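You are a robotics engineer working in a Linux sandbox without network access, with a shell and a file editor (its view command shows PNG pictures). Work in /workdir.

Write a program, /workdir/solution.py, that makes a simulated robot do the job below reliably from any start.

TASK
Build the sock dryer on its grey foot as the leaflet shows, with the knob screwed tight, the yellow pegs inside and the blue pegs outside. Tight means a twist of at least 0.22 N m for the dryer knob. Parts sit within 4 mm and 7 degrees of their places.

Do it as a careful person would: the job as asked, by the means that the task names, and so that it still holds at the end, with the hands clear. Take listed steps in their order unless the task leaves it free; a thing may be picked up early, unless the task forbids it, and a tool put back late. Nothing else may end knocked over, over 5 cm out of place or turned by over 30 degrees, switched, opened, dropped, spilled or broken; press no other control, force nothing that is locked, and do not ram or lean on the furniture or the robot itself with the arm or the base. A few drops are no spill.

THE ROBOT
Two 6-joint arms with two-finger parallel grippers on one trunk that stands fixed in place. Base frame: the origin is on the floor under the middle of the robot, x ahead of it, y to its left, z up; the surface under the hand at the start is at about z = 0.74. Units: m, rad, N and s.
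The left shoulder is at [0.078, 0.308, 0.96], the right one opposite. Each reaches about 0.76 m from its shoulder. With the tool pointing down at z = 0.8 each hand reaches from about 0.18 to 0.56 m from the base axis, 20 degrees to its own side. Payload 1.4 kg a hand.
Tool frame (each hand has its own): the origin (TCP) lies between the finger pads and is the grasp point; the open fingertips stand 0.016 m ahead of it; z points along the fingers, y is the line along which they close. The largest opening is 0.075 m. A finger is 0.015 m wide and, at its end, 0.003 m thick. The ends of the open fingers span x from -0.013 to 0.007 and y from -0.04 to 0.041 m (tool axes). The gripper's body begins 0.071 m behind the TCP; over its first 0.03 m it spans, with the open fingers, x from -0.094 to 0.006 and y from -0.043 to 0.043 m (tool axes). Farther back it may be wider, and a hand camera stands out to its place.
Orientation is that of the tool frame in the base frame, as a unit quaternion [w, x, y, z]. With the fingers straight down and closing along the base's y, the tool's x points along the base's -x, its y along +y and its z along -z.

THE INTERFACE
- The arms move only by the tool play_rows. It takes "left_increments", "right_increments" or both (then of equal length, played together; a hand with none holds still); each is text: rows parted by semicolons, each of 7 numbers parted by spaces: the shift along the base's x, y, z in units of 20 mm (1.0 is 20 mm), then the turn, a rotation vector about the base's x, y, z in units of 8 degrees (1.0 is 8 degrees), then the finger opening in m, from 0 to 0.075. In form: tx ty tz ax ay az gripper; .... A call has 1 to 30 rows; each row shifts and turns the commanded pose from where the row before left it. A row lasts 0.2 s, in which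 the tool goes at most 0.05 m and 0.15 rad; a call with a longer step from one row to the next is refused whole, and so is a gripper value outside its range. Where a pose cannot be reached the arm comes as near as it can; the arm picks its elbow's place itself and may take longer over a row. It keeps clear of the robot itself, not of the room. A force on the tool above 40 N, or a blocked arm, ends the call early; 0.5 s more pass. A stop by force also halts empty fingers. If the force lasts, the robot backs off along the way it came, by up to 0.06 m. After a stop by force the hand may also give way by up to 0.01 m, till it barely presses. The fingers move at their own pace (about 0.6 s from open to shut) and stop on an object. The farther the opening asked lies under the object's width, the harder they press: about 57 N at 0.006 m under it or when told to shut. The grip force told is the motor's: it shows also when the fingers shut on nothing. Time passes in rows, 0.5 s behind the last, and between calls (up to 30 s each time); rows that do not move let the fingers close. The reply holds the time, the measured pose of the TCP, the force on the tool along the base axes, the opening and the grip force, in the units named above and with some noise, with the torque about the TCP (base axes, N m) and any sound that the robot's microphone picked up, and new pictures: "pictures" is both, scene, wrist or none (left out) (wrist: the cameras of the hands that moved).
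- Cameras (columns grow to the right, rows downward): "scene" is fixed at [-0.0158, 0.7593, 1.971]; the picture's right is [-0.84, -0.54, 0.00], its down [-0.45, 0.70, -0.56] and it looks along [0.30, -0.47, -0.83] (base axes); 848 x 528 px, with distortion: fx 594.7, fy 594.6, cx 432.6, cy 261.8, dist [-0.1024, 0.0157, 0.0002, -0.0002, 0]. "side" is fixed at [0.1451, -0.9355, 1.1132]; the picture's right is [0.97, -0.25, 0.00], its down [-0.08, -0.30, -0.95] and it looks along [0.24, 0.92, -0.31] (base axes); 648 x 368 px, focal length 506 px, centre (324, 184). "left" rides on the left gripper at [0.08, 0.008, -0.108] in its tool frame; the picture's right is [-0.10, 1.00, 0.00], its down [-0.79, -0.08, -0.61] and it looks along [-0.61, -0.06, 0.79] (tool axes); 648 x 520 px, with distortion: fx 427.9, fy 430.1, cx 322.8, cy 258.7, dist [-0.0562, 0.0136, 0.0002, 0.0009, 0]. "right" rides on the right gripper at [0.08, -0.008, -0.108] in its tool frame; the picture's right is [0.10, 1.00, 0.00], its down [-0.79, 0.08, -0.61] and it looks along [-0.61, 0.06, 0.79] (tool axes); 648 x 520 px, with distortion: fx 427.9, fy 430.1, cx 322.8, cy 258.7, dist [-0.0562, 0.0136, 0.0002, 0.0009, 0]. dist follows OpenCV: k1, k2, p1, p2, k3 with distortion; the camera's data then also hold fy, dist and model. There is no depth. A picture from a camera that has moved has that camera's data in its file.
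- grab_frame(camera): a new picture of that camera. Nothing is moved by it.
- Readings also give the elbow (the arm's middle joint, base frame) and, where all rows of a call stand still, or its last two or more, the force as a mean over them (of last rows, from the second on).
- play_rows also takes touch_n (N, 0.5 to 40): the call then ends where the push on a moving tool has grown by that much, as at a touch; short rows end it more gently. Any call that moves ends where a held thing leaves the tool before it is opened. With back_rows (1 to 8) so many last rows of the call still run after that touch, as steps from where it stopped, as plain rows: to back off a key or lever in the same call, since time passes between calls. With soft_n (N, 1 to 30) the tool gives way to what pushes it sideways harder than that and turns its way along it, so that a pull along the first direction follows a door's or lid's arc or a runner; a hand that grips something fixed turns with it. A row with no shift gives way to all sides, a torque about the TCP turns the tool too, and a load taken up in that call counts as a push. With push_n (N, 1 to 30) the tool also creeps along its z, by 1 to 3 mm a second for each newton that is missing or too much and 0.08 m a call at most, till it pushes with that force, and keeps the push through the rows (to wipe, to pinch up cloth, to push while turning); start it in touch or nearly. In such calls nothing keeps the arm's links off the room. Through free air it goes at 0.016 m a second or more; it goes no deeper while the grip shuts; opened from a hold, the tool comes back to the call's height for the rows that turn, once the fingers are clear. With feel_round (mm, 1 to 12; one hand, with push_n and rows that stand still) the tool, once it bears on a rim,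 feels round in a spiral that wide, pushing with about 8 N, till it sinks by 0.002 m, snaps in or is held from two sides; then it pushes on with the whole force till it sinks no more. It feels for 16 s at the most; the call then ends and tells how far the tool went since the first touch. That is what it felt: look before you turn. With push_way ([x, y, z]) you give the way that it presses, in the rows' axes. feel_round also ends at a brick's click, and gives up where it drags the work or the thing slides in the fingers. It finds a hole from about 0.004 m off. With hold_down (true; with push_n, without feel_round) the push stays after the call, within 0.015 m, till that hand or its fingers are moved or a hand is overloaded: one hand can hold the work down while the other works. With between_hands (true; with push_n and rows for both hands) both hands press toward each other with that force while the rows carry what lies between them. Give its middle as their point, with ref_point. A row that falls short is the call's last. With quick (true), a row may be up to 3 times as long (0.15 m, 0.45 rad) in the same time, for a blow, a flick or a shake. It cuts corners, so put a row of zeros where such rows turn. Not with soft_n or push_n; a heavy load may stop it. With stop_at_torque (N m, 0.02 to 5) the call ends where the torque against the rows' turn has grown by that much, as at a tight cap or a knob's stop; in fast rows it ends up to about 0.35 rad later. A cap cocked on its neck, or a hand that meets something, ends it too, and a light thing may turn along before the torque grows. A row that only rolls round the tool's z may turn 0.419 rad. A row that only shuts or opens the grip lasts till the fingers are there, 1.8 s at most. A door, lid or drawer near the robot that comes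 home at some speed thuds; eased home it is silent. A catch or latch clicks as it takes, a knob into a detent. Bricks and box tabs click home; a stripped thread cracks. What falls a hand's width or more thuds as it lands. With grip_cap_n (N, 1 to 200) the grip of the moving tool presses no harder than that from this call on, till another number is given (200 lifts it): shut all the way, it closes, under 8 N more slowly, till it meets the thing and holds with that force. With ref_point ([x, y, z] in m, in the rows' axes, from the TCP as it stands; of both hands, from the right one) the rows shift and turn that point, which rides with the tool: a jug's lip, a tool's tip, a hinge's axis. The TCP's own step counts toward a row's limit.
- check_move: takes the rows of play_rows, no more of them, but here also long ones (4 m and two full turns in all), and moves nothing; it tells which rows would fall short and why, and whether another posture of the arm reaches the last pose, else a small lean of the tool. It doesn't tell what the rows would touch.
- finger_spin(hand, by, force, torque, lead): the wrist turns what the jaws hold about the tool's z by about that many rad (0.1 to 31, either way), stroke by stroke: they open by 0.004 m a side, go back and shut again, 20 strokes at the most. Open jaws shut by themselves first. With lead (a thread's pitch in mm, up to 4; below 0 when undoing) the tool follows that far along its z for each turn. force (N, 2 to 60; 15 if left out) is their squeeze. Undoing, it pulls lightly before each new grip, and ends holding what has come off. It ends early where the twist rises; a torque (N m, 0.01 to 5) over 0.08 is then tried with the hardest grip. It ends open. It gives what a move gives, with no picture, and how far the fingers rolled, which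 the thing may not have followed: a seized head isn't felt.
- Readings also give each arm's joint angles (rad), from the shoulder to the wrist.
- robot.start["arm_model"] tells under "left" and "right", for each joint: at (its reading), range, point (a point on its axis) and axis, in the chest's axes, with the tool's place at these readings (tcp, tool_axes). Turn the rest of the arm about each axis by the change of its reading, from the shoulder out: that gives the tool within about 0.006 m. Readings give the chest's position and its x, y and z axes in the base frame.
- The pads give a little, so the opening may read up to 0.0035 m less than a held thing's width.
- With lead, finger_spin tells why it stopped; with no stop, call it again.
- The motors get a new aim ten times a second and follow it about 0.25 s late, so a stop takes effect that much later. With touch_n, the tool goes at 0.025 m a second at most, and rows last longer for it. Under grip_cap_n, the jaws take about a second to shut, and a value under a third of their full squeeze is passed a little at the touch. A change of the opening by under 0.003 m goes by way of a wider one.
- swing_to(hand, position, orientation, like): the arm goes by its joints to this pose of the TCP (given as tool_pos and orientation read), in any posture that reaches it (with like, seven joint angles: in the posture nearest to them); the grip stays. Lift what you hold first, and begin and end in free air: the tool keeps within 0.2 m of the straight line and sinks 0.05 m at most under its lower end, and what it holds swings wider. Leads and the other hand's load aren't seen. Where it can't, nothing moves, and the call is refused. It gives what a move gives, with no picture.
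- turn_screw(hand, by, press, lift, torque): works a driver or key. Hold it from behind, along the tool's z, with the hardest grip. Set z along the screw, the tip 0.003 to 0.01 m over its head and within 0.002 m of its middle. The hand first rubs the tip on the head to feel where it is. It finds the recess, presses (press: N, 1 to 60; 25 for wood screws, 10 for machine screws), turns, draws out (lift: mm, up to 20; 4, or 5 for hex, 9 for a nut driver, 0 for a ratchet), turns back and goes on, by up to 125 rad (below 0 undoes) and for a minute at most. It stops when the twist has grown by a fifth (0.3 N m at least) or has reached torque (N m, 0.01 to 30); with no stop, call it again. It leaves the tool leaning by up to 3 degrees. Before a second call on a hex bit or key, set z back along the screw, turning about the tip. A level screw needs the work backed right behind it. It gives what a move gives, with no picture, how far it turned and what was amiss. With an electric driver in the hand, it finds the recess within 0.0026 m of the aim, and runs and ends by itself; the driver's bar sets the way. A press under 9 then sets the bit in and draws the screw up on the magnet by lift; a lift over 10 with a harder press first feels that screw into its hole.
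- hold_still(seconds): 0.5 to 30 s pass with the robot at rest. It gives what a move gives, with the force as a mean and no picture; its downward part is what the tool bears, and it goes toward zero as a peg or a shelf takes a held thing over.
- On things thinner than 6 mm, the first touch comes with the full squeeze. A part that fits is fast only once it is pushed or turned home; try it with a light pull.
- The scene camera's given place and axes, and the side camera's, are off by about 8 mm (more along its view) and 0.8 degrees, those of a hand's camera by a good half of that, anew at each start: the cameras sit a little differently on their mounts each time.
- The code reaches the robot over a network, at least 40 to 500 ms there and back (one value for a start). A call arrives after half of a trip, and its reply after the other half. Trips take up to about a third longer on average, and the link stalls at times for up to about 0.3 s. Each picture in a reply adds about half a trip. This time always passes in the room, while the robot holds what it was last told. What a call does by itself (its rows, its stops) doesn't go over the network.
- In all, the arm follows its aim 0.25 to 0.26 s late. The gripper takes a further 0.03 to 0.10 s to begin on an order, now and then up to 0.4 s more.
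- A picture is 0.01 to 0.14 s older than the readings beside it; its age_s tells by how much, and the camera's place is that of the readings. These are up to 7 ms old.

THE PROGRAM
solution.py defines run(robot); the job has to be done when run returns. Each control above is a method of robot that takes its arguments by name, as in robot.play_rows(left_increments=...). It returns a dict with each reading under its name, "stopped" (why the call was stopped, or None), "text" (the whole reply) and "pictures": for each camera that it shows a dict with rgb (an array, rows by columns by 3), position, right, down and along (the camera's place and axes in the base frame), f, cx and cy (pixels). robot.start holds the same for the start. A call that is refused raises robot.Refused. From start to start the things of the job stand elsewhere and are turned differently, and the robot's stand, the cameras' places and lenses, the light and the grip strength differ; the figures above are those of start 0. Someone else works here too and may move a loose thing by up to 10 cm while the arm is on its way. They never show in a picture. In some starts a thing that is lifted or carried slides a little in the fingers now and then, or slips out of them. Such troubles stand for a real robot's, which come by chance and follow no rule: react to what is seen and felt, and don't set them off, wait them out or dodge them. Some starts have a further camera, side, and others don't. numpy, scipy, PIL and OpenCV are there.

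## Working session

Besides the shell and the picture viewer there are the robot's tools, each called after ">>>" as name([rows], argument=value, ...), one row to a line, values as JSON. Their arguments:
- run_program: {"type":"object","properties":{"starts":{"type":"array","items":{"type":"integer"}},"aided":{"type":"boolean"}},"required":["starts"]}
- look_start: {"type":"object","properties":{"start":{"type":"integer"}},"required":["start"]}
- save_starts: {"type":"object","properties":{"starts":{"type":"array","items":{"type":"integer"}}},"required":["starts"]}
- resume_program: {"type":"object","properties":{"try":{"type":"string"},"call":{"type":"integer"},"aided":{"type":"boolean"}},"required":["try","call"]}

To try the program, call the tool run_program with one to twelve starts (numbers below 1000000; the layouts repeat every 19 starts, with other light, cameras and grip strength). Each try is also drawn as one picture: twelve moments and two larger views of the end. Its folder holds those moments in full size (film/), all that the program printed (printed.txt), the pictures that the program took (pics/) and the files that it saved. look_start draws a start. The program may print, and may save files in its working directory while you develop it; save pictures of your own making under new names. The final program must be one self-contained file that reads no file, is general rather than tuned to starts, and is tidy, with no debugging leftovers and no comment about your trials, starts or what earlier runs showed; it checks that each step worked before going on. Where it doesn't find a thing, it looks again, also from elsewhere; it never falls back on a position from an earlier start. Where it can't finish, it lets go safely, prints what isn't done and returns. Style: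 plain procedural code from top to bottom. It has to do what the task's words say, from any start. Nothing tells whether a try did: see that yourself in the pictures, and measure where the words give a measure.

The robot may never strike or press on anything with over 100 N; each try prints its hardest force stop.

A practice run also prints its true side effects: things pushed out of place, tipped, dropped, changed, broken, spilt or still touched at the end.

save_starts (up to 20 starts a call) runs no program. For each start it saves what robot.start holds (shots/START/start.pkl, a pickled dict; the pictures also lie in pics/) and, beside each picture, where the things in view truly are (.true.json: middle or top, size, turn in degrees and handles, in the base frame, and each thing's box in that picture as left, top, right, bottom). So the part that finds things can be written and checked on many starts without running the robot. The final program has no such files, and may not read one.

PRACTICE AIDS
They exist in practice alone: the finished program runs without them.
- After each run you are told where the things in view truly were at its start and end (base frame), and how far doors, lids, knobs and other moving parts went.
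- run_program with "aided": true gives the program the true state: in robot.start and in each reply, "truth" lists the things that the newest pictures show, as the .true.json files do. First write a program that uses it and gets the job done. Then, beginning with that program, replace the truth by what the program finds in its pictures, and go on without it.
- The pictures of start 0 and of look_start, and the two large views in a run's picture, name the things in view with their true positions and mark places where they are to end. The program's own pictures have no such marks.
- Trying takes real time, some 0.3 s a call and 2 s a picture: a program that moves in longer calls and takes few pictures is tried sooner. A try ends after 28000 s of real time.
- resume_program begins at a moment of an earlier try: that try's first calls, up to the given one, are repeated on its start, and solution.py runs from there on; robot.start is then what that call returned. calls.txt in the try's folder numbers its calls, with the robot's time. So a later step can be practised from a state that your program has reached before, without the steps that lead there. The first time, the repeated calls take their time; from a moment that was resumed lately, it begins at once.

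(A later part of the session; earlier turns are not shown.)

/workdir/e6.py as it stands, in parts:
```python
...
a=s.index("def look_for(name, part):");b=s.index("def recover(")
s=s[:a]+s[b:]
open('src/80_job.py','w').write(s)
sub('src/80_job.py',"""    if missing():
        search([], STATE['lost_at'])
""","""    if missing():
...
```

View /workdir/v/a.png

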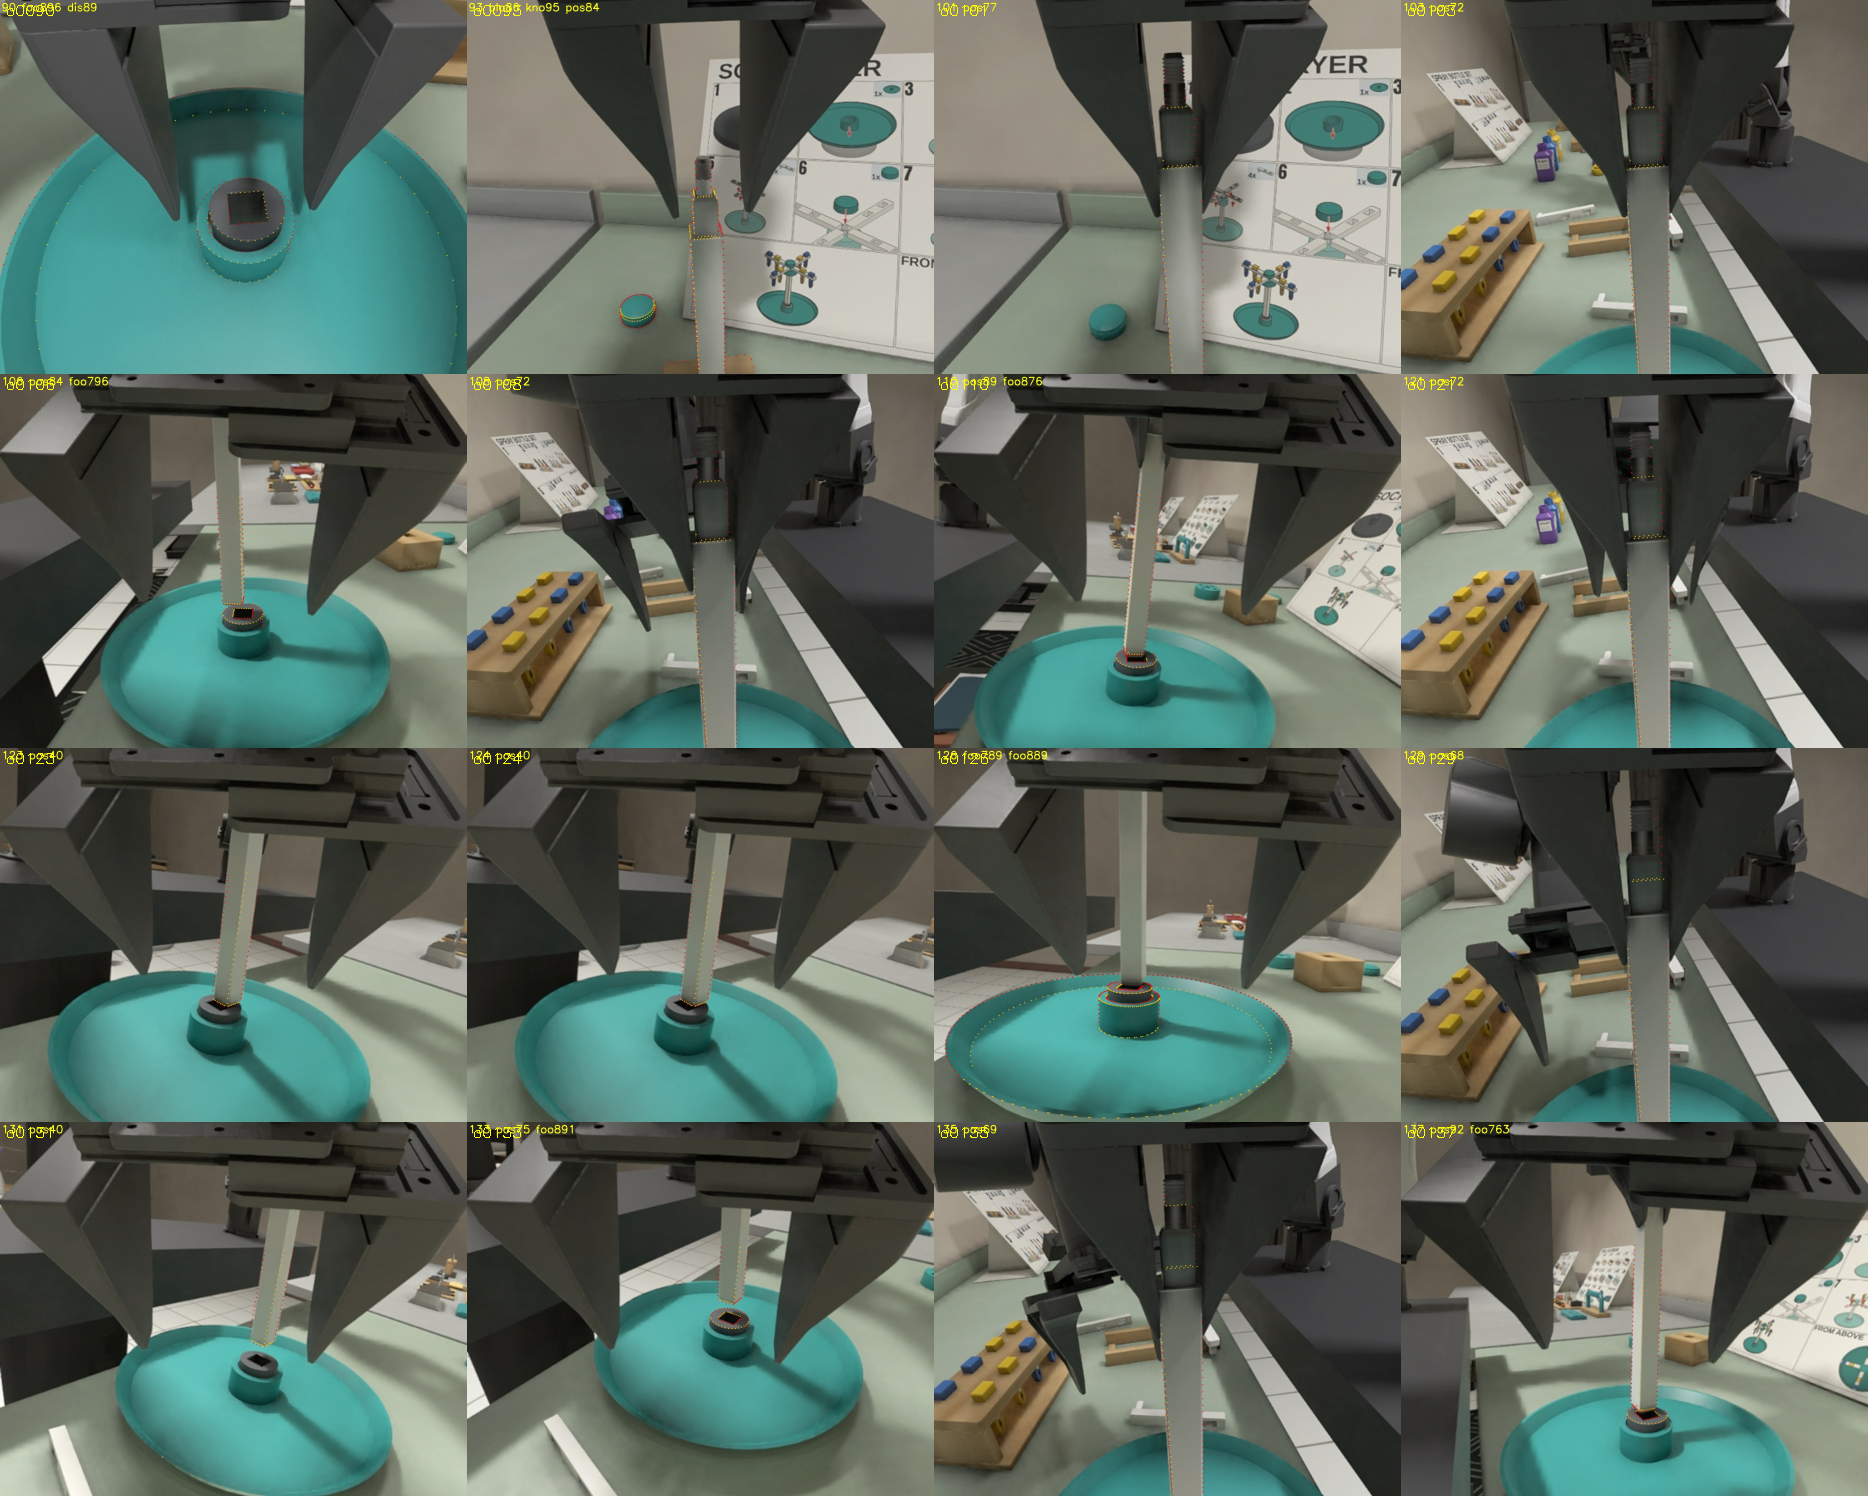

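```bash
cd /workdir && python - <<'E'
import cv2,numpy as np
o=[]
for n,(x0,x1) in ((123,(500,850)),(131,(580,930)),(106,(480,830)),(129,(520,870)),(121,(520,870))):
    o.append(cv2.imread('runs/030_start135/o%04d.jpg'%n)[100:1040,x0:x1])
cv2.imwrite('v/a.png',np.hstack(o))
E
grep -v "# DEBUG" src/30_vision.py | sed -n 1,262p
```

```text
# ---------------------------------------------------------------- fitting drawings to pictures

VAGUE = np.diag(np.repeat([0.05, 0.5], 3) ** -2)
NO_FIT = dict(score=0, match=0, count=0, shown=0, evidence=-99, lead=-99, marks=np.zeros((0, 5)))


def ramp(value, low, high):
    return np.clip((value - low) / (high - low), 0, 1)


def chroma(rgb, blur):
    g = np.log(cv2.GaussianBlur(rgb.astype(np.float32), (0, 0), blur) + 4)
    return g[..., 0] - g[..., 1], g[..., 2] - g[..., 1]


def layers(pic):
    """The picture's tones (times 50) and how much each pixel has of each colour (0 to 255)."""
    if 'layers' not in pic:
        g = np.sqrt(pic['rgb'].astype(np.float32) / 255 + 0.01) * 100
        tones = g @ np.array([[1 / 3, 1.5, 0.75], [1 / 3, -1.5, 0.75], [1 / 3, 0, -1.5]], np.float32)
        a, b = (c - np.float32(t) for c, t in zip(chroma(pic['rgb'], 0.9), HANDS[pic['hand']]['table_colour']))
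        teal = ramp(-a, 0.12, 0.3) * ramp(b, 0.26, 0.19)
        plain = ramp(a + b, 0.05, 0.12) * ramp(np.abs(a - 0.08), 0.16, 0.1) * ramp(np.abs(b - 0.13), 0.19, 0.14)
        yellow = ramp(-b, 0.5, 0.75) * ramp(a, 0, 0.1)
        blue = ramp(b, 0.25, 0.4) * ramp(-a, 0, 0.12)
        wood = ramp(a, 0.15, 0.24) * ramp(-b, 0.05, 0.15) * (1 - yellow)
        colours = [teal, plain, yellow, blue, wood, np.maximum(yellow, blue)]
        pic['layers'] = ((cv2.GaussianBlur(tones, (0, 0), 0.6) * 50).astype(np.int16),
                         (np.array(colours) * 255).astype(np.uint8))
    return pic['layers']


def project(pic, X):
    """Pixels of the points X, given in the camera's frame."""
    x, y = (X[..., k] / np.maximum(X[..., 2], 1e-4) for k in (0, 1))
    k1, k2, p1, p2 = pic.get('dist', np.zeros(5))[:4]
    r2 = np.minimum(x * x + y * y, 2.0)
    s = 1 + k1 * r2 + k2 * r2 * r2
    return np.stack([pic['f'] * (x * s + 2 * p1 * x * y + p2 * (r2 + 2 * x * x)) + pic['cx'],
                     pic.get('fy', pic['f']) * (y * s + p1 * (r2 + 2 * y * y) + 2 * p2 * x * y) + pic['cy']], -1)


def sight_line(pic, uv):
    K = np.array([[pic['f'], 0, pic['cx']], [0, pic.get('fy', pic['f']), pic['cy']], [0, 0, 1.0]])
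    xy = cv2.undistortPoints(np.array([[uv]], float), K, np.array(pic.get('dist', np.zeros(5)), float))
    return np.r_[xy.ravel(), 1]


def in_picture(pic, X, uv, border=3):
    height, width = pic['rgb'].shape[:2]
    return (X[..., 2] > 0.02) & (uv > border).all(-1) & (uv < [width - 1 - border, height - 1 - border]).all(-1)


def hidden(eye, X, solids, grow=-0.0003):
    """Which of the points X have one of the solids between them and the eye."""
    ray = X - eye
    out = np.zeros(len(X), bool)
    for planes in solids:
        speed = ray @ planes[:, :3].T
        speed[np.abs(speed) < 1e-12] = 1e-12
        t = -(planes[:, :3] @ eye + planes[:, 3] - grow) / speed
        entry, leave = np.where(speed < 0, t, 0).max(1), np.where(speed > 0, t, 9).min(1)
        out |= (entry < leave) & (entry < 1 - 0.001 / norm(ray)) & (leave > 0)
    return out


def covered(pic, X, covers):
    """Which points (base frame) are behind one of the covers: (solids, pose, margin)."""
    out = np.zeros(len(X), bool)
    for solids, T, grow in covers:
        back = inv(T)
        out[~out] = hidden(carry(back, pic['T'][:3, 3]), carry(back, X[~out]), solids, grow)
    return out


def outline(pic, model, T, covers):
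    """The model's visible edge points: rows, points (part frame), pixels, outward normals, whether a crease."""
    E = model['edges']
    along, A, B, radius, kind = E[:, 3:6], E[:, 6:9], E[:, 9:12], E[:, 12:13], E[:, 13]
    view = inv(pic['T']) @ T
    eye = inv(view)[:3, 3]
    v = unit(eye - E[:, :3])
    a, b, end_on = (A * v).sum(1), (B * v).sum(1), (along * v).sum(1)
    out = unit(np.cross(along, v))
    out *= np.where(kind == ROUND, A[:, 0], np.sign((out * (A + B)).sum(1)))[:, None]
    toward = unit(v - along * end_on[:, None])
    s = np.clip(radius / np.maximum(((eye - E[:, :3]) * toward).sum(1), 1e-4)[:, None], 0, 0.9)
    crease = (a > 0) & (b > 0) & (kind != ROUND)
    X = E[:, :3] + radius * np.where(crease[:, None], unit(A + B), out * np.sqrt(1 - s * s) + toward * s)
    uv = project(pic, carry(view, X))
    facing = np.choose(kind.astype(int), [np.maximum(a, b), 1, np.minimum(a, b) - 0.12, -a * b]) > 0
    rows = np.nonzero(facing & (np.abs(end_on) < 0.97) & in_picture(pic, carry(view, X), uv))[0]
    rows = rows[~hidden(eye, X[rows], model['solids'])]
    rows = rows[~covered(pic, carry(T, X[rows]), covers)]
    X, uv = X[rows], uv[rows]
    tangent, outward = (project(pic, carry(view, X + 1e-4 * d[rows])) - uv for d in (along, out))
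    normal = unit(tangent[:, ::-1] * [1, -1])
    normal *= np.where((outward * normal).sum(1) < 0, -1, 1)[:, None]
    return rows, X, uv, normal, crease[rows]


def colour_at(pic, colour, uv):
    maps = layers(pic)[1]
    u, v = (np.clip(uv[..., k].round().astype(int), 0, maps.shape[2 - k] - 1) for k in (0, 1))
    return maps[colour, v, u] / 255


def nearest_edges(pic, uv, normal, colour, crease, span):
    """For each point: the offset of the likeliest edge along its normal, and how far to trust it."""
    s = np.arange(-span - 1.5, span + 1.6, 0.5)
    across = uv[:, None] + s[None, :, None] * normal[:, None]
    tones = 0
    for k in (-1.5, 0, 1.5):
        at = (across + k * (normal[:, ::-1] * [1, -1])[:, None]).astype(np.float32)
        tones = tones + cv2.remap(layers(pic)[0], at[..., 0], at[..., 1], cv2.INTER_LINEAR,
                                  borderMode=cv2.BORDER_REPLICATE) / 150
    slope = norm(tones[:, 2:] - tones[:, :-2])
    inside, outside = (colour_at(pic, colour[:, None], across[:, 2:-2] + k * normal[:, None]) for k in (-2.2, 2.2))
    liking = (0.3 + 0.7 * inside) * (1 - 0.4 * outside * ~crease[:, None])
    peak = (slope[:, 1:-1] >= slope[:, 2:]) & (slope[:, 1:-1] > slope[:, :-2])
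    merit = peak * np.sqrt(np.minimum(slope[:, 1:-1], 12)) * liking * np.exp(-0.5 * (s[2:-2] / (0.6 * span)) ** 2)
    k, r = merit.argmax(1), np.arange(len(uv))
    before, top, after = slope[r, k], slope[r, k + 1], slope[r, k + 2]
    offset = s[k + 2] + np.clip(0.25 * (before - after) / np.minimum(before - 2 * top + after, -1e-6), -0.5, 0.5)
    return offset, ramp(top, 0.5, 2.5) * (merit.max(1) > 0), inside[r, k]


def fit(pic, model, guess, axes, doubt, covers, start=None, spans=(6, 4, 3, 2, 2)):
    """Refines a pose. doubt: how far the guess may be off along and about the axes of the frame 'axes'."""
    to_camera, from_part = inv(pic['T']) @ axes, inv(axes) @ guess
    x = np.zeros(6) if start is None else twist(inv(axes) @ start @ inv(from_part))
    prior = np.diag(np.asarray(doubt, float) ** -2)
    for span in spans:
        rows, X, uv, normal, crease = outline(pic, model, axes @ delta(x) @ from_part, covers)
        if len(rows) < 12:
            return dict(NO_FIT, T=guess)
        offset, trust, inside = nearest_edges(pic, uv, normal, model['edges'][rows, 14].astype(int), crease, span)
        J = np.array([((project(pic, carry(to_camera @ delta(x + e) @ from_part, X)) - uv) * normal).sum(1) / 1e-6
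                      for e in np.eye(6) * 1e-6]).T
        share, step = np.where(crease, 0.35, 1.0), np.zeros(6)
        for power in (1, 1, 2, 2):
            misses = (J @ step - offset) / (0.25 * span)
            weight = 0.5 * trust * share * (0.4 + 0.6 * inside) / (1 + misses ** 2) ** power
            H = J.T @ (J * weight[:, None])
            step = np.linalg.solve(H + prior, J.T @ (weight * offset) - prior @ x)
        x = x + step
    leeway = model.get('fluting', 0) * pic['f'] / norm(carry(to_camera @ from_part, model['middle']))
    good = ramp(np.abs(J @ step - offset) - leeway, 1.3, 0.6) * ramp(trust, 0, 0.4) * share
    unbiased = x + np.linalg.solve(H + VAGUE, J.T @ (weight * (offset - J @ step)))
    tinted = (good * (0.3 + 0.7 * ramp(inside, 0, 0.5))).sum()
    spill = (colour_at(pic, model['edges'][rows, 14].astype(int), uv + 4 * normal) * ~crease).sum()
    return dict(T=axes @ delta(x) @ from_part, score=tinted / share.sum(), match=good.sum() / share.sum(),
                count=good.sum(),
                evidence=0.85 * (good.sum() + tinted) - 0.7 * share.sum() - 1.5 * spill,
                lead=2 * good.sum() - share.sum(),
                shown=len(rows), marks=np.c_[uv, normal, 2 * good - share], strain=np.sqrt(x @ prior @ x), axes=axes,
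                spread=np.linalg.inv(H + prior), unbiased=axes @ delta(unbiased) @ from_part, information=H + VAGUE)


def advantage(a, b):
    """How much better the picture bears out fit a than fit b, where their drawings differ."""
    gains = []
    for own, other in ((a['marks'], b['marks']), (b['marks'], a['marks'])):
        apart = own[:, None, :2] - other[:, :2]
        parallel = np.abs(own[:, 2:4] @ other[:, 2:4].T) > 0.9
        shared = parallel & (np.abs((apart * other[:, 2:4]).sum(2)) < 2.5) & (norm(apart) < 12)
        gains.append(own[~shared.any(1), 4].sum())
    return gains[0] - gains[1]


def scan(pic, model, poses, reach, covers):
    """Slides each pose over the picture by up to reach pixels; gives (match, pose), the best first."""
    drawn = [(T, outline(pic, model, T, covers)) for T in poses]
    drawn = [(T, o) for T, o in drawn if len(o[0]) >= 12]
    if not drawn:
        return []
    tones, colours = layers(pic)
    pixels = np.vstack([o[2] for _, o in drawn])
    corner = pixels.min(0).astype(int) - 5 - reach
    size = pixels.max(0).astype(int) + 6 + reach - corner
    used = np.unique(model['edges'][:, 14]).astype(int)
    move = np.c_[np.eye(2), -corner].astype(np.float32)
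    patch = cv2.warpAffine(tones, move, tuple(size), borderMode=cv2.BORDER_REPLICATE).astype(np.float32) / 50
    patch = cv2.GaussianBlur(patch, (0, 0), 0.8)
    gx, gy = cv2.Sobel(patch, -1, 1, 0, scale=1 / 8), cv2.Sobel(patch, -1, 0, 1, scale=1 / 8)
    power = (gx * gx + gy * gy).sum(2)
    gain = 1 / ((np.sqrt(power) + 1e-3) * (np.sqrt(power) + 1.5))
    tint = cv2.warpAffine(colours[used].max(0), move, tuple(size)).astype(np.float32) / 255
    field = np.dstack([(gx * gx - gy * gy).sum(2) * gain, 2 * (gx * gy).sum(2) * gain, tint])
    field = cv2.GaussianBlur(field, (0, 0), 1.0)
    found = []
    for T, (_, X, uv, normal, crease) in drawn:
        stencil = np.zeros((*(size - 2 * reach)[::-1], 3), np.float32)
        share = np.where(crease, 0.35, 1.0)
        for layer, side, value in ((0, 0, normal[:, 0] ** 2 - normal[:, 1] ** 2), (1, 0, 2 * normal.prod(1)),
                                   (2, -2.5, 0.5), (2, 3, -0.25 * ~crease)):
            u, v = (uv + side * normal - corner - reach).round().astype(int).T
            np.add.at(stencil[..., layer], (v, u), value * share / (share.sum() + 15))
        _, match, _, at = cv2.minMaxLoc(cv2.matchTemplate(field, stencil, cv2.TM_CCORR))
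        middle = carry(inv(pic['T']) @ T, X.mean(0))
        moved = sight_line(pic, project(pic, middle) + at - reach) * middle[2]
        found.append((match, shift(pic['T'][:3, :3] @ (moved - middle)) @ T))
    return sorted(found, key=lambda f: -f[0])


def take_picture(hand, pic=None):
    """A new picture of the hand's camera, with the camera's pose as well as it is known."""
    pic = dict(pic or STATE['robot'].grab_frame(camera=hand)['pictures'][hand], hand=hand)
    read = delta(twist(frame(pic['right'], pic['down'], pic['along'], pic['position']))) @ inv(CAMERA_MOUNT[hand])
    take_reading(hand, joints(hand, read))
    pic.update(q=HANDS[hand]['q'], width=HANDS[hand]['width'], other_tool=tool(OTHER[hand]),
               other_width=HANDS[OTHER[hand]]['width'])
    return place_camera(pic)


def place_camera(pic):
    pic['tool'] = tool_at(pic['hand'], pic['q'])
    pic['T'] = pic['tool'] @ HANDS[pic['hand']]['mount']
    return pic


def in_view(pic, points, covers):
    """Pixels of the points (base frame), and which of them are in view."""
    X = carry(inv(pic['T']), points)
    uv = project(pic, X)
    seen = in_picture(pic, X, uv) & (norm(X) < 0.62)
    seen[seen] = ~covered(pic, points[seen], covers)
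    return uv, seen


def own_covers(pic, margin=0.6 * MM):
    return [(gripper_solids(pic['width']), pic['tool'], margin), (PLATE_SOLIDS, EYE, 0.005)]


def learn_table_colour(hand, pictures):
    """Colours are judged against the bare table's."""
    grid = np.mgrid[0.2:0.62:0.01, -0.55:0.55:0.01, TABLE:TABLE + 0.5].reshape(3, -1).T
    samples = []
    for pic in pictures:
        uv, seen = in_view(pic, grid, own_covers(pic, 2 * MM))
        u, v = uv[seen].astype(int).T
        samples.append(np.stack([c[v, u] for c in chroma(pic['rgb'], 1.5)], -1))
    samples = np.vstack(samples)
    colour = max(samples[::25], key=lambda s: (norm(samples - s) < 0.04).sum())
    HANDS[hand]['table_colour'] = np.median(samples[norm(samples - colour) < 0.06], axis=0)


def learn_mount(hand, pictures):
    """Finds from the fingers' outline how the camera sits on the gripper."""
    fits = []
    for pic in pictures:
        model = draw_fingers(pic['width'])
        poses = shift(np.outer(np.arange(-40, 41, 2) * MM, pic['T'][:3, 2])) @ pic['tool']
        found = max((fit(pic, model, pic['tool'], pic['T'], [0.006, 0.006, 0.012] + [0.005] * 3, [], start)
                     for _, start in scan(pic, model, poses, 60, [])[:3]), key=lambda f: f['match'])
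        fits.append((found['match'], twist(inv(found['T']) @ pic['T'])))
    fits.sort(key=lambda f: -f[0])
    HANDS[hand]['mount'] = delta(np.median([f[1] for f in fits[:3]], axis=0))
```

View /workdir/v/a.png

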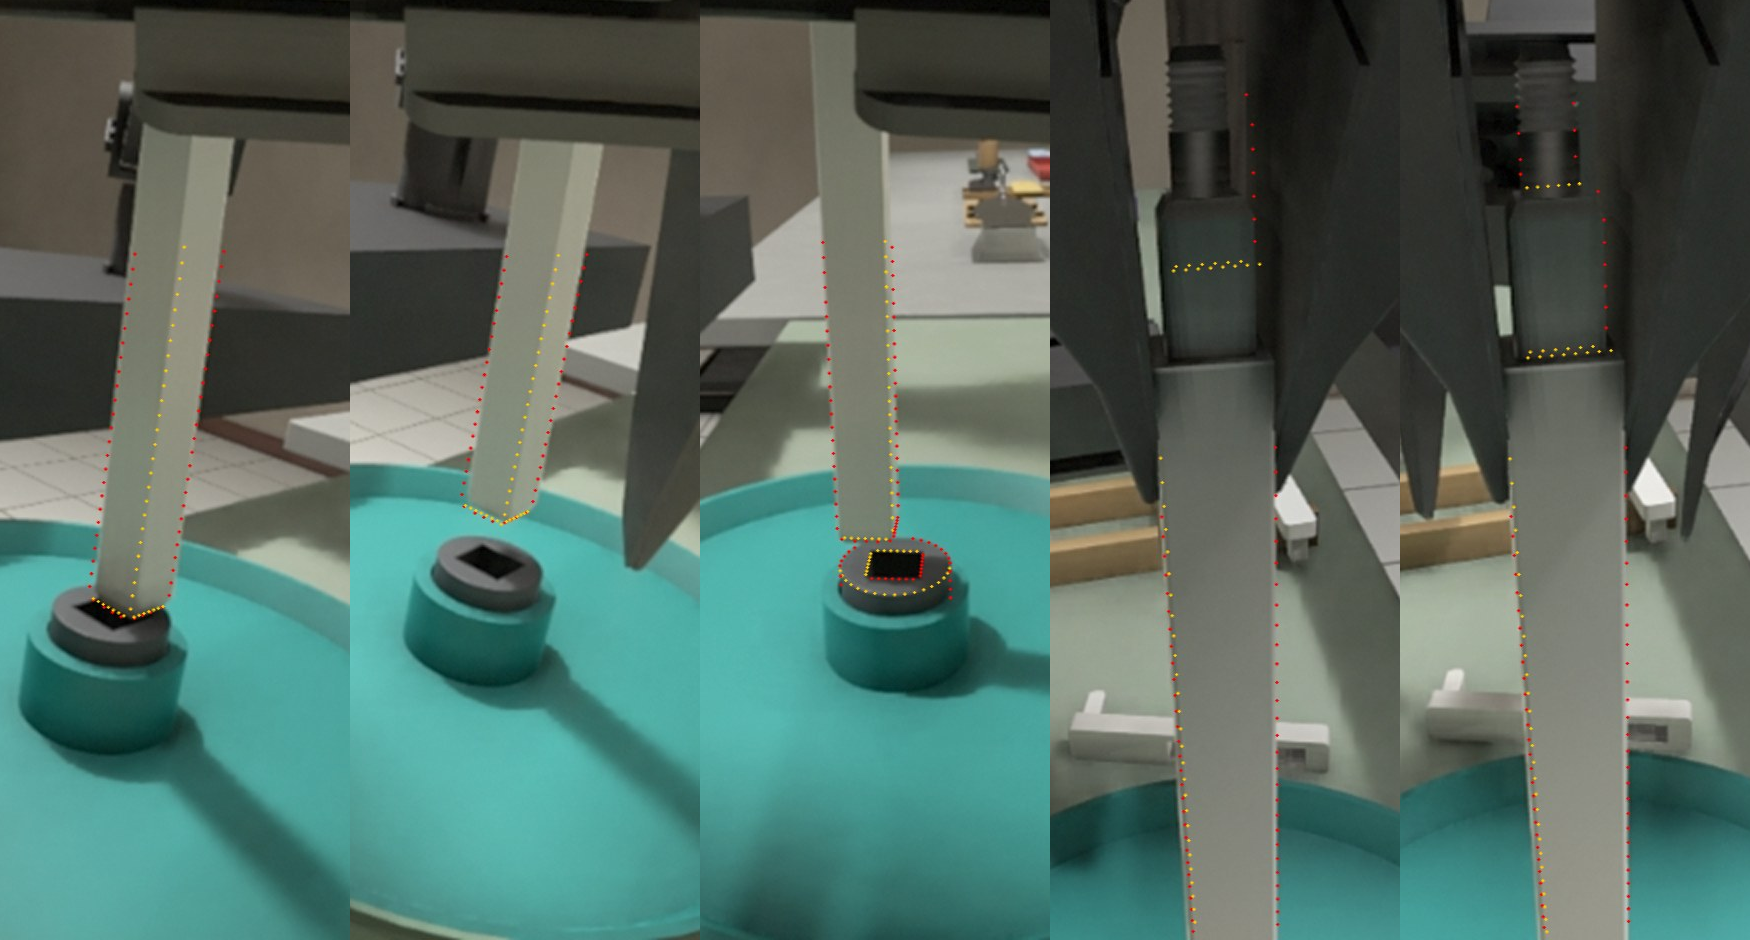

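```bash
cd /workdir; grep -n -A12 "def draw_post\|'post'" src/15_models.py | head -60; cat t118.py; grep -n -A22 "^def track" src/*.py | cut -d- -f3- | head -40
```

```text
[ctx4] first full run of pipeline begins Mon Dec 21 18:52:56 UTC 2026
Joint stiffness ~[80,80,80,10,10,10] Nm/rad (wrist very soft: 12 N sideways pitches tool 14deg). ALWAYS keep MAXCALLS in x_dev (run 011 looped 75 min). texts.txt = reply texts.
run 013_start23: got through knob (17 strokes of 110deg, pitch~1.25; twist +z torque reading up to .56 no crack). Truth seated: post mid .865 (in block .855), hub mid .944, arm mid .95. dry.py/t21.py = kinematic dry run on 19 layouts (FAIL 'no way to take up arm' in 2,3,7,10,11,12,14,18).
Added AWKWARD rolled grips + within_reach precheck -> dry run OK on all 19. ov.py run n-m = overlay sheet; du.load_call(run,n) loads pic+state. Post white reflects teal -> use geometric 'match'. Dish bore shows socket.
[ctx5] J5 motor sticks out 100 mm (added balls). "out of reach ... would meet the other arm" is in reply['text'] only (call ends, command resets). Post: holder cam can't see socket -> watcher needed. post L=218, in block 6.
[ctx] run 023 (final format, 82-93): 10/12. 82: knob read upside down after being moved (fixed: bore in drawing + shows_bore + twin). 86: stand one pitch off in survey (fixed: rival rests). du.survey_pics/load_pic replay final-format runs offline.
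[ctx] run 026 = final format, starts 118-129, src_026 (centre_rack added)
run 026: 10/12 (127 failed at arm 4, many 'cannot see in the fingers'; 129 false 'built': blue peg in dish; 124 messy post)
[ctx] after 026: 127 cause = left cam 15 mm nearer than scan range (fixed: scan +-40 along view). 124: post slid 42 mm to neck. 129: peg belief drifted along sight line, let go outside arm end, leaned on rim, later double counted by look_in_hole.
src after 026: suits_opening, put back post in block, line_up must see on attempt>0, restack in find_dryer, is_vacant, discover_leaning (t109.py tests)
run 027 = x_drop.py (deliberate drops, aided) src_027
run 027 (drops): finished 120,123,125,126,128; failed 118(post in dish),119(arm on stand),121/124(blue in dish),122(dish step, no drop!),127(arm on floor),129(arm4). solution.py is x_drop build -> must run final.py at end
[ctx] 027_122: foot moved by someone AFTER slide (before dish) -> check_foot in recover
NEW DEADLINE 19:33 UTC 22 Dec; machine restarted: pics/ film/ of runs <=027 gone
[ctx] src_029: check_foot (tested by resume 028 OK), refit flat first, lowest_point, study on 'no way to move', revise_command. run 029 = final format 130-141
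run 029 (final format, 130-141, solution_029_final.py): 11/12, no force stops, no side effects; 138 failed: arm slipped (recovered), dish slipped, lay tilted z .762, never regripped. retries: 132 post place x2, 135 post does not go in x2, 133 knob. next fresh 142+
after 029: MAY_LEAN dish, dish 3 attempts
119:def draw_post():
120-    brim, neck = rectangle((0, 0), 8, 8, 2), rectangle((0, 0), 6, 6, 177)
121-    edges = [column([(6, 6, 0), (8, 8, 2), (8, 8, 177)], (1, 45), 3, 9),
122-             column([(6, 6, 177), (6, 6, 196), (4.9, 4.9, 198)], (6, 1), top=6), flanks(3.5, 198, 216, 5)]
123-    edges += [line(brim[i], brim[(i + 1) % 4], FACES[i], FACES[i] - UP, 7) for i in range(4)]
124-    edges += [line(neck[i], neck[(i + 1) % 4], FACES[i], UP, 6, kind=CONCAVE) for i in range(4)]
125-    return make_model(PLAIN, edges, [(0, 0, 8, 8, 2, 177), (0, 0, 6, 6, 177, 197), (0, 0, 3.5, 0, 197, 218)])
126-
127-
128-def draw_hub():
129-    pockets = [hole((s * 18.1, 0), 3.9, 4.9, 22, count=4) for s in (1, -1)]
130-    pockets += [hole((0, s * 18.1), 4.9, 3.9, 22, count=4) for s in (1, -1)]
131-    body = [circle(28, 22, (1, 0), (0, 1), 56), circle(28, 0, (1, 0), (0, -1), 56), flanks(28, 0, 22, 7)]
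from du import *
import sys
run=sys.argv[1]
x,y,yaw,N={'132':(.295,.042,-91,(165,168,172,174,176,183,187)),'135':(.286,.016,180,(135,140,151,159,161,164,193,196,205,209))}[run]
d,P=survey_pics('029_start'+run);discover_all(P,.65,True)
note('foot',shift([x,y,TABLE])@turn(2,yaw*DEG),[]);pl=places_for('dish')[0];PARTS['dish'].update(T=PARTS['foot']['T']@pl[1],on='foot',state='fitted',place=pl,mark=None)
for n in list(PARTS):
    if PARTS[n]['kind'] in SMALL: del PARTS[n]
P0=PARTS['foot']['T']@shift(UP*(.052+.012));PARTS['post'].update(on=None,T=P0);I=[]
both=joined(MODELS['foot'],[(MODELS['dish'],pl[1])]);K=[1e3,1e3,1e3,57,57,57];keep=[]
for n in N:
    p=load_pic(d,n);u=track(p,both,PARTS['foot']['T'],[.005]*3+[.02,.02,.05],.018,['foot','dish','post'])
    ch=u['T']@inv(PARTS['foot']['T'])
    h=max((observe(p,'post',[.004]*3+[.03]*3,.012,ch@P0@shift(UP*z)@turn(0,a)@turn(1,b)) for z in(-.006,.004) for a in(-.03,.03) for b in(-.03,.03)),key=lambda f:f['evidence']);PARTS['post']['T']=h['T']
    a=observe(p,'foot',[0.005, 0.005, 0.002, 0.02, 0.02, 0.06],.009,u['T'])
    print(n,'both %.2f n%d'%(u['match'],u['count']),error_about(P0[:3,3],u['T'],PARTS['foot']['T'])*K,'post %.2f n%d'%(h['match'],h['count']),error_about(P0[:3,3],h['T'],P0)*K,'foot %.2f n%d'%(a['match'],a['count']),(error_about(P0[:3,3],a['T'],u['T'])*K)[:3])
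    cov=covers_for(p,P0[:3,3],.1,['foot']);I.append(draw(p,[(MODELS['foot'],a['T'],cov)],3,(130,100),'%d %.2f'%(n,a['match'])));keep.append((p,u['T'],h['T']))
rows(I[:5],I[5:],out='v/a%s.png'%run)
src/50_find.py:157:def track(pic, model, guess, doubt, reach, leave_out=(), about=None, yaws=(0,)):
    """Fits a drawing that is expected within reach (m) of the guess, at one of the yaws.
    The doubt holds about its middle or the given point."""
    middle = carry(guess, model['middle'])
    covers = covers_for(pic, middle, model['size'] + reach, leave_out)
    best = scan(pic, model, guess @ turn(2, yaws), int(min(reach * pic['f'] / range_to(pic, middle), 70)) + 2, covers)
    if not best:
        return dict(NO_FIT, T=guess)
    spans = (10, 8, 6, 4, 3, 2, 2) if reach > 0.02 else (6, 4, 3, 2, 2)
    return fit(pic, model, guess, shift(middle if about is None else about), doubt, covers, best[0][1], spans)


def best_views(pictures, model, T, leave_out=()):
    """The pictures that show a good share of the thing, the best first."""
    middle, points = carry(T, model['middle']), carry(T, model['edges'][::3, :3])
    shares = [in_view(pic, points, covers_for(pic, middle, model['size'], leave_out))[1].mean() for pic in pictures]
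    order = np.argsort([range_to(pic, middle) - 0.6 * share for pic, share in zip(pictures, shares)])
    return [pictures[k] for k in order if shares[k] > 0.35]


def is_long(model):
    """Whether the thing's turn on the table is plain from its outline."""
    return (model['blocks'][:, 3] > 0).any() and model['size'] > 0.03
```

```bash
cd /workdir && cat du.py; for r in 024 025 026 027 029 030; do for d in runs/${r}_*; do cat $d/log.txt $d/printed.txt 2>/dev/null | grep -h "trying again" | sed 's/[0-9]//g; s/left\|right/X/; s/yellow\|blue/peg/' | sort -u; done; done | sort | uniq -c | sort -rn | head -40; ls -d runs/02[4-9]* runs/030* | wc -l
```

```text
from core import *
STAND_PEGS=['yellow','yellow','blue','blue','blue','blue','yellow','yellow']
import core,pickle,os,time
np.set_printoptions(precision=2,suppress=True,linewidth=200)
if os.path.exists('/workdir/v/a.png'): os.remove('/workdir/v/a.png')
def rows(*R,out='v/a.png'):
    R=[np.hstack([np.pad(x,((0,max(y.shape[0] for y in r)-x.shape[0]),(0,0),(0,0))) for x in r]) for r in R];W=max(r.shape[1] for r in R)
    cv2.imwrite(out,np.vstack([np.pad(x,((0,0),(0,W-x.shape[1]),(0,0))) for x in R]))
def draw(p,items,sc=1,crop=None,text=''):
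    im=cv2.resize((255*(p['rgb'][...,::-1]/255.)**0.75).astype(np.uint8),None,fx=sc,fy=sc,interpolation=cv2.INTER_CUBIC if sc>=1 else cv2.INTER_AREA);U=[]
    for m,T,cov in items:
        i,X,uv,nn,cr=outline(p,m,T,cov);U+=list(uv)
        for u,c in zip(uv,cr): cv2.circle(im,tuple((((u+.5)*sc-.5)*16).astype(int)),12,(0,200,255) if c else (0,0,255),-1,cv2.LINE_AA,4)
    if crop:
        c=((np.min(U,0)+np.max(U,0))/2*sc).astype(int) if U else np.array(im.shape[1::-1])//2
        im=np.pad(im,((crop[1],)*2,(crop[0],)*2,(0,0)))[c[1]:c[1]+2*crop[1],c[0]:c[0]+2*crop[0]]
    im=im[::-1,::-1].copy();cv2.putText(im,text,(4,14),0,.5,(0,255,255),1);return im
class Fake: pass
def load_survey(s,run='009'):
    log=pickle.load(open(f'runs/{run}_start{s}/log.pkl','rb'));r=Fake();r.start=log[0];set_up(r)
    P=[take_picture(h,p) for r in log for h,p in r['pictures'].items() if h in SIDE]
    for p in P: p['other_tool']=shift([0,0,3])
    for h in SIDE:
        Ph=[p for p in P if p['hand']==h];learn_table_colour(h,Ph);learn_mount(h,Ph[:4])
    for p in P: place_camera(p)
    return P,log[0]['truth']
def truth_poses(t):
    """candidate poses for a truth entry"""
    n=t['name'].split();k=n[-1] if n[-1]!='peg' else n[0];B=shift(t['centre'])@turn(2,t['yaw']*DEG)
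    mid=dict(foot=.026,dish=.013,post=.107,hub=.011,knob=.009,yellow=-.02,blue=-.02)
    if k!='arm': return k,[B@shift(-UP*mid[k])]
    o=shift([-.0475,0,.005])
    if t['tilt']>60: return k,[B@turn(0,s*np.pi/2)@o for s in(1,-1)]
    return k,[B@turn(1,t['tilt']*DEG)@o]
STARTS=(19,23,24,26,28,30,33,36)
def restore(D):
    P,H,A=D;HANDS.update(H);PARTS.clear();PARTS.update(A);return P
def fitdims(fn,par,free,views,spans=(8,6,4,3,3,2,2,2),sd=3.):
    """views: list of dict(pic,T,doubt,cov); each view has own pose with prior about T"""
    par=dict(par);p0=dict(par)
    for v in views: v['x']=np.zeros(6)
    for span in spans:
        m=fn(**par);ms=[fn(**dict(par,**{k:par[k]+1e-3})) for k in free];H=np.eye(len(free))/sd**2;g=-np.array([par[k]-p0[k] for k in free])/sd**2;keep=[];res=[]
        for v in views:
            A=v.get('axes',shift(carry(v['T'],m['middle'])));pose=lambda x:A@delta(x)@inv(A)@v['T'];p=v['pic'];T=pose(v['x']);v['fit']=T
            r,X,uv,nn,cr=outline(p,m,T,v['cov'])
            if len(r)<12: continue
            off,tr,ins=nearest_edges(p,uv,nn,m['edges'][r,14].astype(int),cr,span);w=.5*tr*np.where(cr,.35,1)*(.4+.6*ins)/(1+(off/(.35*span))**2);res+=list(np.abs(off))
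            Jp=np.array([((project(p,carry(inv(p['T'])@pose(v['x']+e),X))-uv)*nn).sum(1)/1e-6 for e in np.eye(6)*1e-6]).T;Jd=np.zeros((len(r),len(free)))
            for j,mj in enumerate(ms):
                r2,X2,uv2,_,_=outline(p,mj,T,v['cov']);_,a,b=np.intersect1d(r,r2,return_indices=True);Jd[a,j]=np.clip(((uv2[b]-uv[a])*nn[a]).sum(1)/1e-3,-9,9)
            pr=np.diag(np.array(v['doubt'])**-2.);Hp=np.linalg.inv(Jp.T@(Jp*w[:,None])+pr);gp=Jp.T@(w*off)-pr@v['x'];B=Jp.T@(Jd*w[:,None])
            H+=Jd.T@(Jd*w[:,None])-B.T@Hp@B;g+=Jd.T@(w*off)-B.T@Hp@gp;keep.append((v,Hp,gp,B))
        d=np.linalg.solve(H,g)
        for j,k in enumerate(free): par[k]+=d[j]
        for v,Hp,gp,B in keep: v['x']=v['x']+Hp@(gp-B@d)
    print({k:round(float(v),2) for k,v in par.items()},'sd',np.sqrt(np.diag(np.linalg.inv(H))),'res %.2f'%np.median(res),len(keep))
    return par

def compare(truth):
    out=[]
    for t in truth:
        if 'peg' in t['name']: continue
        k,Ts=truth_poses(t);C=[(norm(error_about(middle_of(p),p['T'],T)[:3]),n,T) for n,p in PARTS.items() if p['kind']==k for T in Ts]
        if not C: out.append(k+':MISSING');continue
        C=[(d+.02*norm(twist(inv(T)@PARTS[n]['T'])[3:])*(k=='arm'),d,n,T) for d,n,T in C];_,d,n,T=min(C,key=lambda c:c[0]);r=twist(inv(T)@PARTS[n]['T'])[3:]
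        a=norm(r) if k=='arm' else 0 if k=='dish' else abs(wrap(heading(PARTS[n]['T'])-heading(T),np.pi/2))
        out.append('%s:%.0f/%.0f%s'%(n,d*1000,a/DEG,'!!' if d>.013 or a>5*DEG else ''))
    return ' '.join(out)
import json
def layout(s):
    r=Fake();r.start=pickle.load(open(f'shots/{s}/start.pkl','rb'));set_up(r);seen={}
    for f in('scene','side','left','right'):
        f=f'shots/{s}/pics/000_{f}.true.json'
        if os.path.exists(f):
            for t in json.load(open(f))['things']: seen[tuple(t['centre'])]=t
    pegs=[t for t in seen.values() if 'peg' in t['name']];c=np.mean([t['centre'] for t in pegs],0);n=0
    assert len(pegs)==8,(s,len(pegs))
    S=shift([c[0],c[1],TABLE])@turn(2,pegs[0]['yaw']*DEG);add_part('stand','stand',S)
    for k,(col,T) in enumerate(zip(STAND_PEGS,STAND_PLACES)): add_part(col+str(k),col,S@T,on='stand')
    for t in seen.values():
        if 'peg' in t['name']: continue
        k,Ts=truth_poses(t);name=k+str(n)*(k=='arm');n+=k=='arm';add_part(name,k,Ts[(s+n)%len(Ts)])
        if k=='post': add_part('block','block',Ts[0]@inv(POST_IN_BLOCK));PARTS['post']['on']='block'
    for h in SIDE: take_reading(h,joints(h,HOME[h]))
def seat_now(name,goal):
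    on,seat=places_for(PARTS[name]['kind'])[goal];PARTS[name].update(T=PARTS[on]['T']@seat,on=on,state='fitted')
import glob,re
from PIL import Image
def load_cp(run,n):
    d=glob.glob('/workdir/runs/'+run+'*')[0];c=max(k for k in (int(os.path.basename(f)[2:-4]) for f in glob.glob(d+'/cp*.pkl')) if k<=n)
    k,_,S,H,A=pickle.load(open(f'{d}/cp{c}.pkl','rb'));STATE.update(S);HANDS.update(H);PARTS.clear();PARTS.update({n:dict(p,model=MODELS[p['kind']]) for n,p in A.items()});return d
def load_call(run,n,cp=True):
    d=load_cp(run,n) if cp else glob.glob('/workdir/runs/'+run+'*')[0];L={int(l.split()[0]):l for l in open(d+'/texts.txt')}
    l=L[max(k for k in L if k<=n and 'tool_pos' in L[k])];r={}
    for f in l.split(' | '):
        m=re.search(r'((left|right)_[a-z_ ]+): (.*)',f)
        if m:
            try: r[m[1]]=eval(m[3])
            except: pass
    take_reply(r);h=re.search("'camera': '(\\w+)'",L[n])[1];off=min(L)-1
    G=[k for k in L if 'grab_frame' in L[k]];f=sorted(glob.glob(f'{d}/pics/*.png'),key=lambda f:int(os.path.basename(f).split('_')[0]))[G.index(n)-len(G)];p=json.load(open(f[:-3]+'json'));p['rgb']=np.array(Image.open(f))[...,:3]
    return take_picture(h,p)
def load_shot(run,n,restore=True):
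    """picture n of a run with the state at that time, and its best fits"""
    d=glob.glob('/workdir/runs/'+run+'*')[0];D=pickle.load(open(f'{d}/f{n:04d}.pkl','rb'))
    if restore:
        load_cp(run,max(n,15));H,A=D['snap']
        for h in SIDE: HANDS[h].update(H[h])
        PARTS.clear();PARTS.update({k:dict(p,model=MODELS[p['kind']]) for k,p in A.items()})
    G=[int(l.split()[0]) for l in open(d+'/texts.txt') if ' grab_frame ' in l[:20]]
    f=sorted(glob.glob(f'{d}/pics/*.png'),key=lambda f:int(os.path.basename(f).split('_')[0]))[G.index(n)-len(G)]
    return dict(D['pic'],rgb=np.array(Image.open(f))[...,:3]),D['fits']
def load_pic(d,n,width=None):
    f=glob.glob(f'{d}/pics/{n:03d}_[lr]*.png') if isinstance(n,int) else [f'{d}/pics/{n}.png'];f=f[0];h='left' if 'left' in os.path.basename(f) else 'right'
    p=json.load(open(f[:-3]+'json'));p['rgb']=np.array(Image.open(f))[...,:3]
    HANDS[h]['width']=OPEN if width is None else width
    p=take_picture(h,p);p['other_tool']=shift([0,0,3]);return p
def survey_pics(run):
    d=glob.glob('/workdir/runs/'+run+'*')[0];r=Fake();r.start=pickle.load(open('shots/0/start.pkl','rb'));set_up(r)
    N=sorted((int(os.path.basename(f).split('_')[0]),os.path.basename(f)[:-4]) for f in glob.glob(d+'/pics/*_[lr]*.png'))[:12]
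    P=[load_pic(d,n) for _,n in N]
    for a,b in zip(P[::2],P[1::2]): a['other_tool'],b['other_tool']=b['tool'],a['tool']
    for h in SIDE:
        Ph=[p for p in P if p['hand']==h];learn_table_colour(h,Ph);learn_mount(h,Ph[:4]);HANDS[h]['lens']=Ph[0]
    for p in P: place_camera(p)
    return d,P
def load_overlay(run,n):
    """as load_shot, the picture rebuilt from its overlay"""
    d=glob.glob('/workdir/runs/'+run+'*')[0];D=pickle.load(open(f'{d}/f{n:04d}.pkl','rb'))
    load_cp(run,max(n,15));H,A=D['snap']
    for h in SIDE: HANDS[h].update(H[h])
    PARTS.clear();PARTS.update({k:dict(p,model=MODELS[p['kind']]) for k,p in A.items()})
    im=cv2.imread(f'{d}/o{n:04d}.jpg')[::-1,::-1].copy();med=cv2.medianBlur(im,7);dd=im.astype(int)-med
    m=cv2.dilate(((dd[...,2]-dd[...,0])>25).astype(np.uint8),np.ones((3,3),np.uint8))
    im=cv2.resize(cv2.inpaint(im,m,3,cv2.INPAINT_NS),None,fx=.5,fy=.5,interpolation=cv2.INTER_AREA)
    return dict(D['pic'],rgb=(255*(im[...,::-1]/255.)**(1/.75)).astype(np.uint8)),D['fits']
     16 trying again: the arm is not where it was
     14 trying again: the arm slipped out of the X hand
     11 trying again: the arm sits otherwise in the fingers than thought
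     10 trying again: the dish is not where it was
      8 trying again: could not grip the arm
      7 trying again: the peg slipped out of the X hand
      5 trying again: the knob is not where it was
      5 trying again: the hub slipped out of the X hand
      5 trying again: the arm lies otherwise than thought
      4 trying again: cannot see the foot
      3 trying again: the post slipped out of the X hand
      3 trying again: the peg is not where it was
      3 trying again: the knob slipped out of the X hand
      3 trying again: the hub is not where it was
      3 trying again: the foot is not where it was
      3 trying again: no way to move the post
      3 trying again: no post at hand
      3 trying again: no hub at hand
      3 trying again: no arm at hand
      2 trying again: the post lies otherwise than thought
      2 trying again: the post is not where it was
      2 trying again: the post does not go in
      2 trying again: the place of the post is not where it was
      2 trying again: the peg was not seen in its place
      2 trying again: the peg lies otherwise than thought
      2 trying again: the peg does not go in
      2 trying again: no way to move the peg
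      2 trying again: no way to hand the arm over
      2 trying again: no peg at hand
      2 trying again: could not grip the hub
      1 trying again: the post slid in the fingers before it was out of its block
      1 trying again: the post sits otherwise in the fingers than thought
      1 trying again: the place of the arm is not where it was
      1 trying again: the knob does not go in
      1 trying again: the dish slipped out of the X hand
      1 trying again: the block is not where it was
      1 trying again: the arm has shifted in the fingers
      1 trying again: the X hand cannot see the post
      1 trying again: out of reach
      1 trying again: no way to move the arm
64
```

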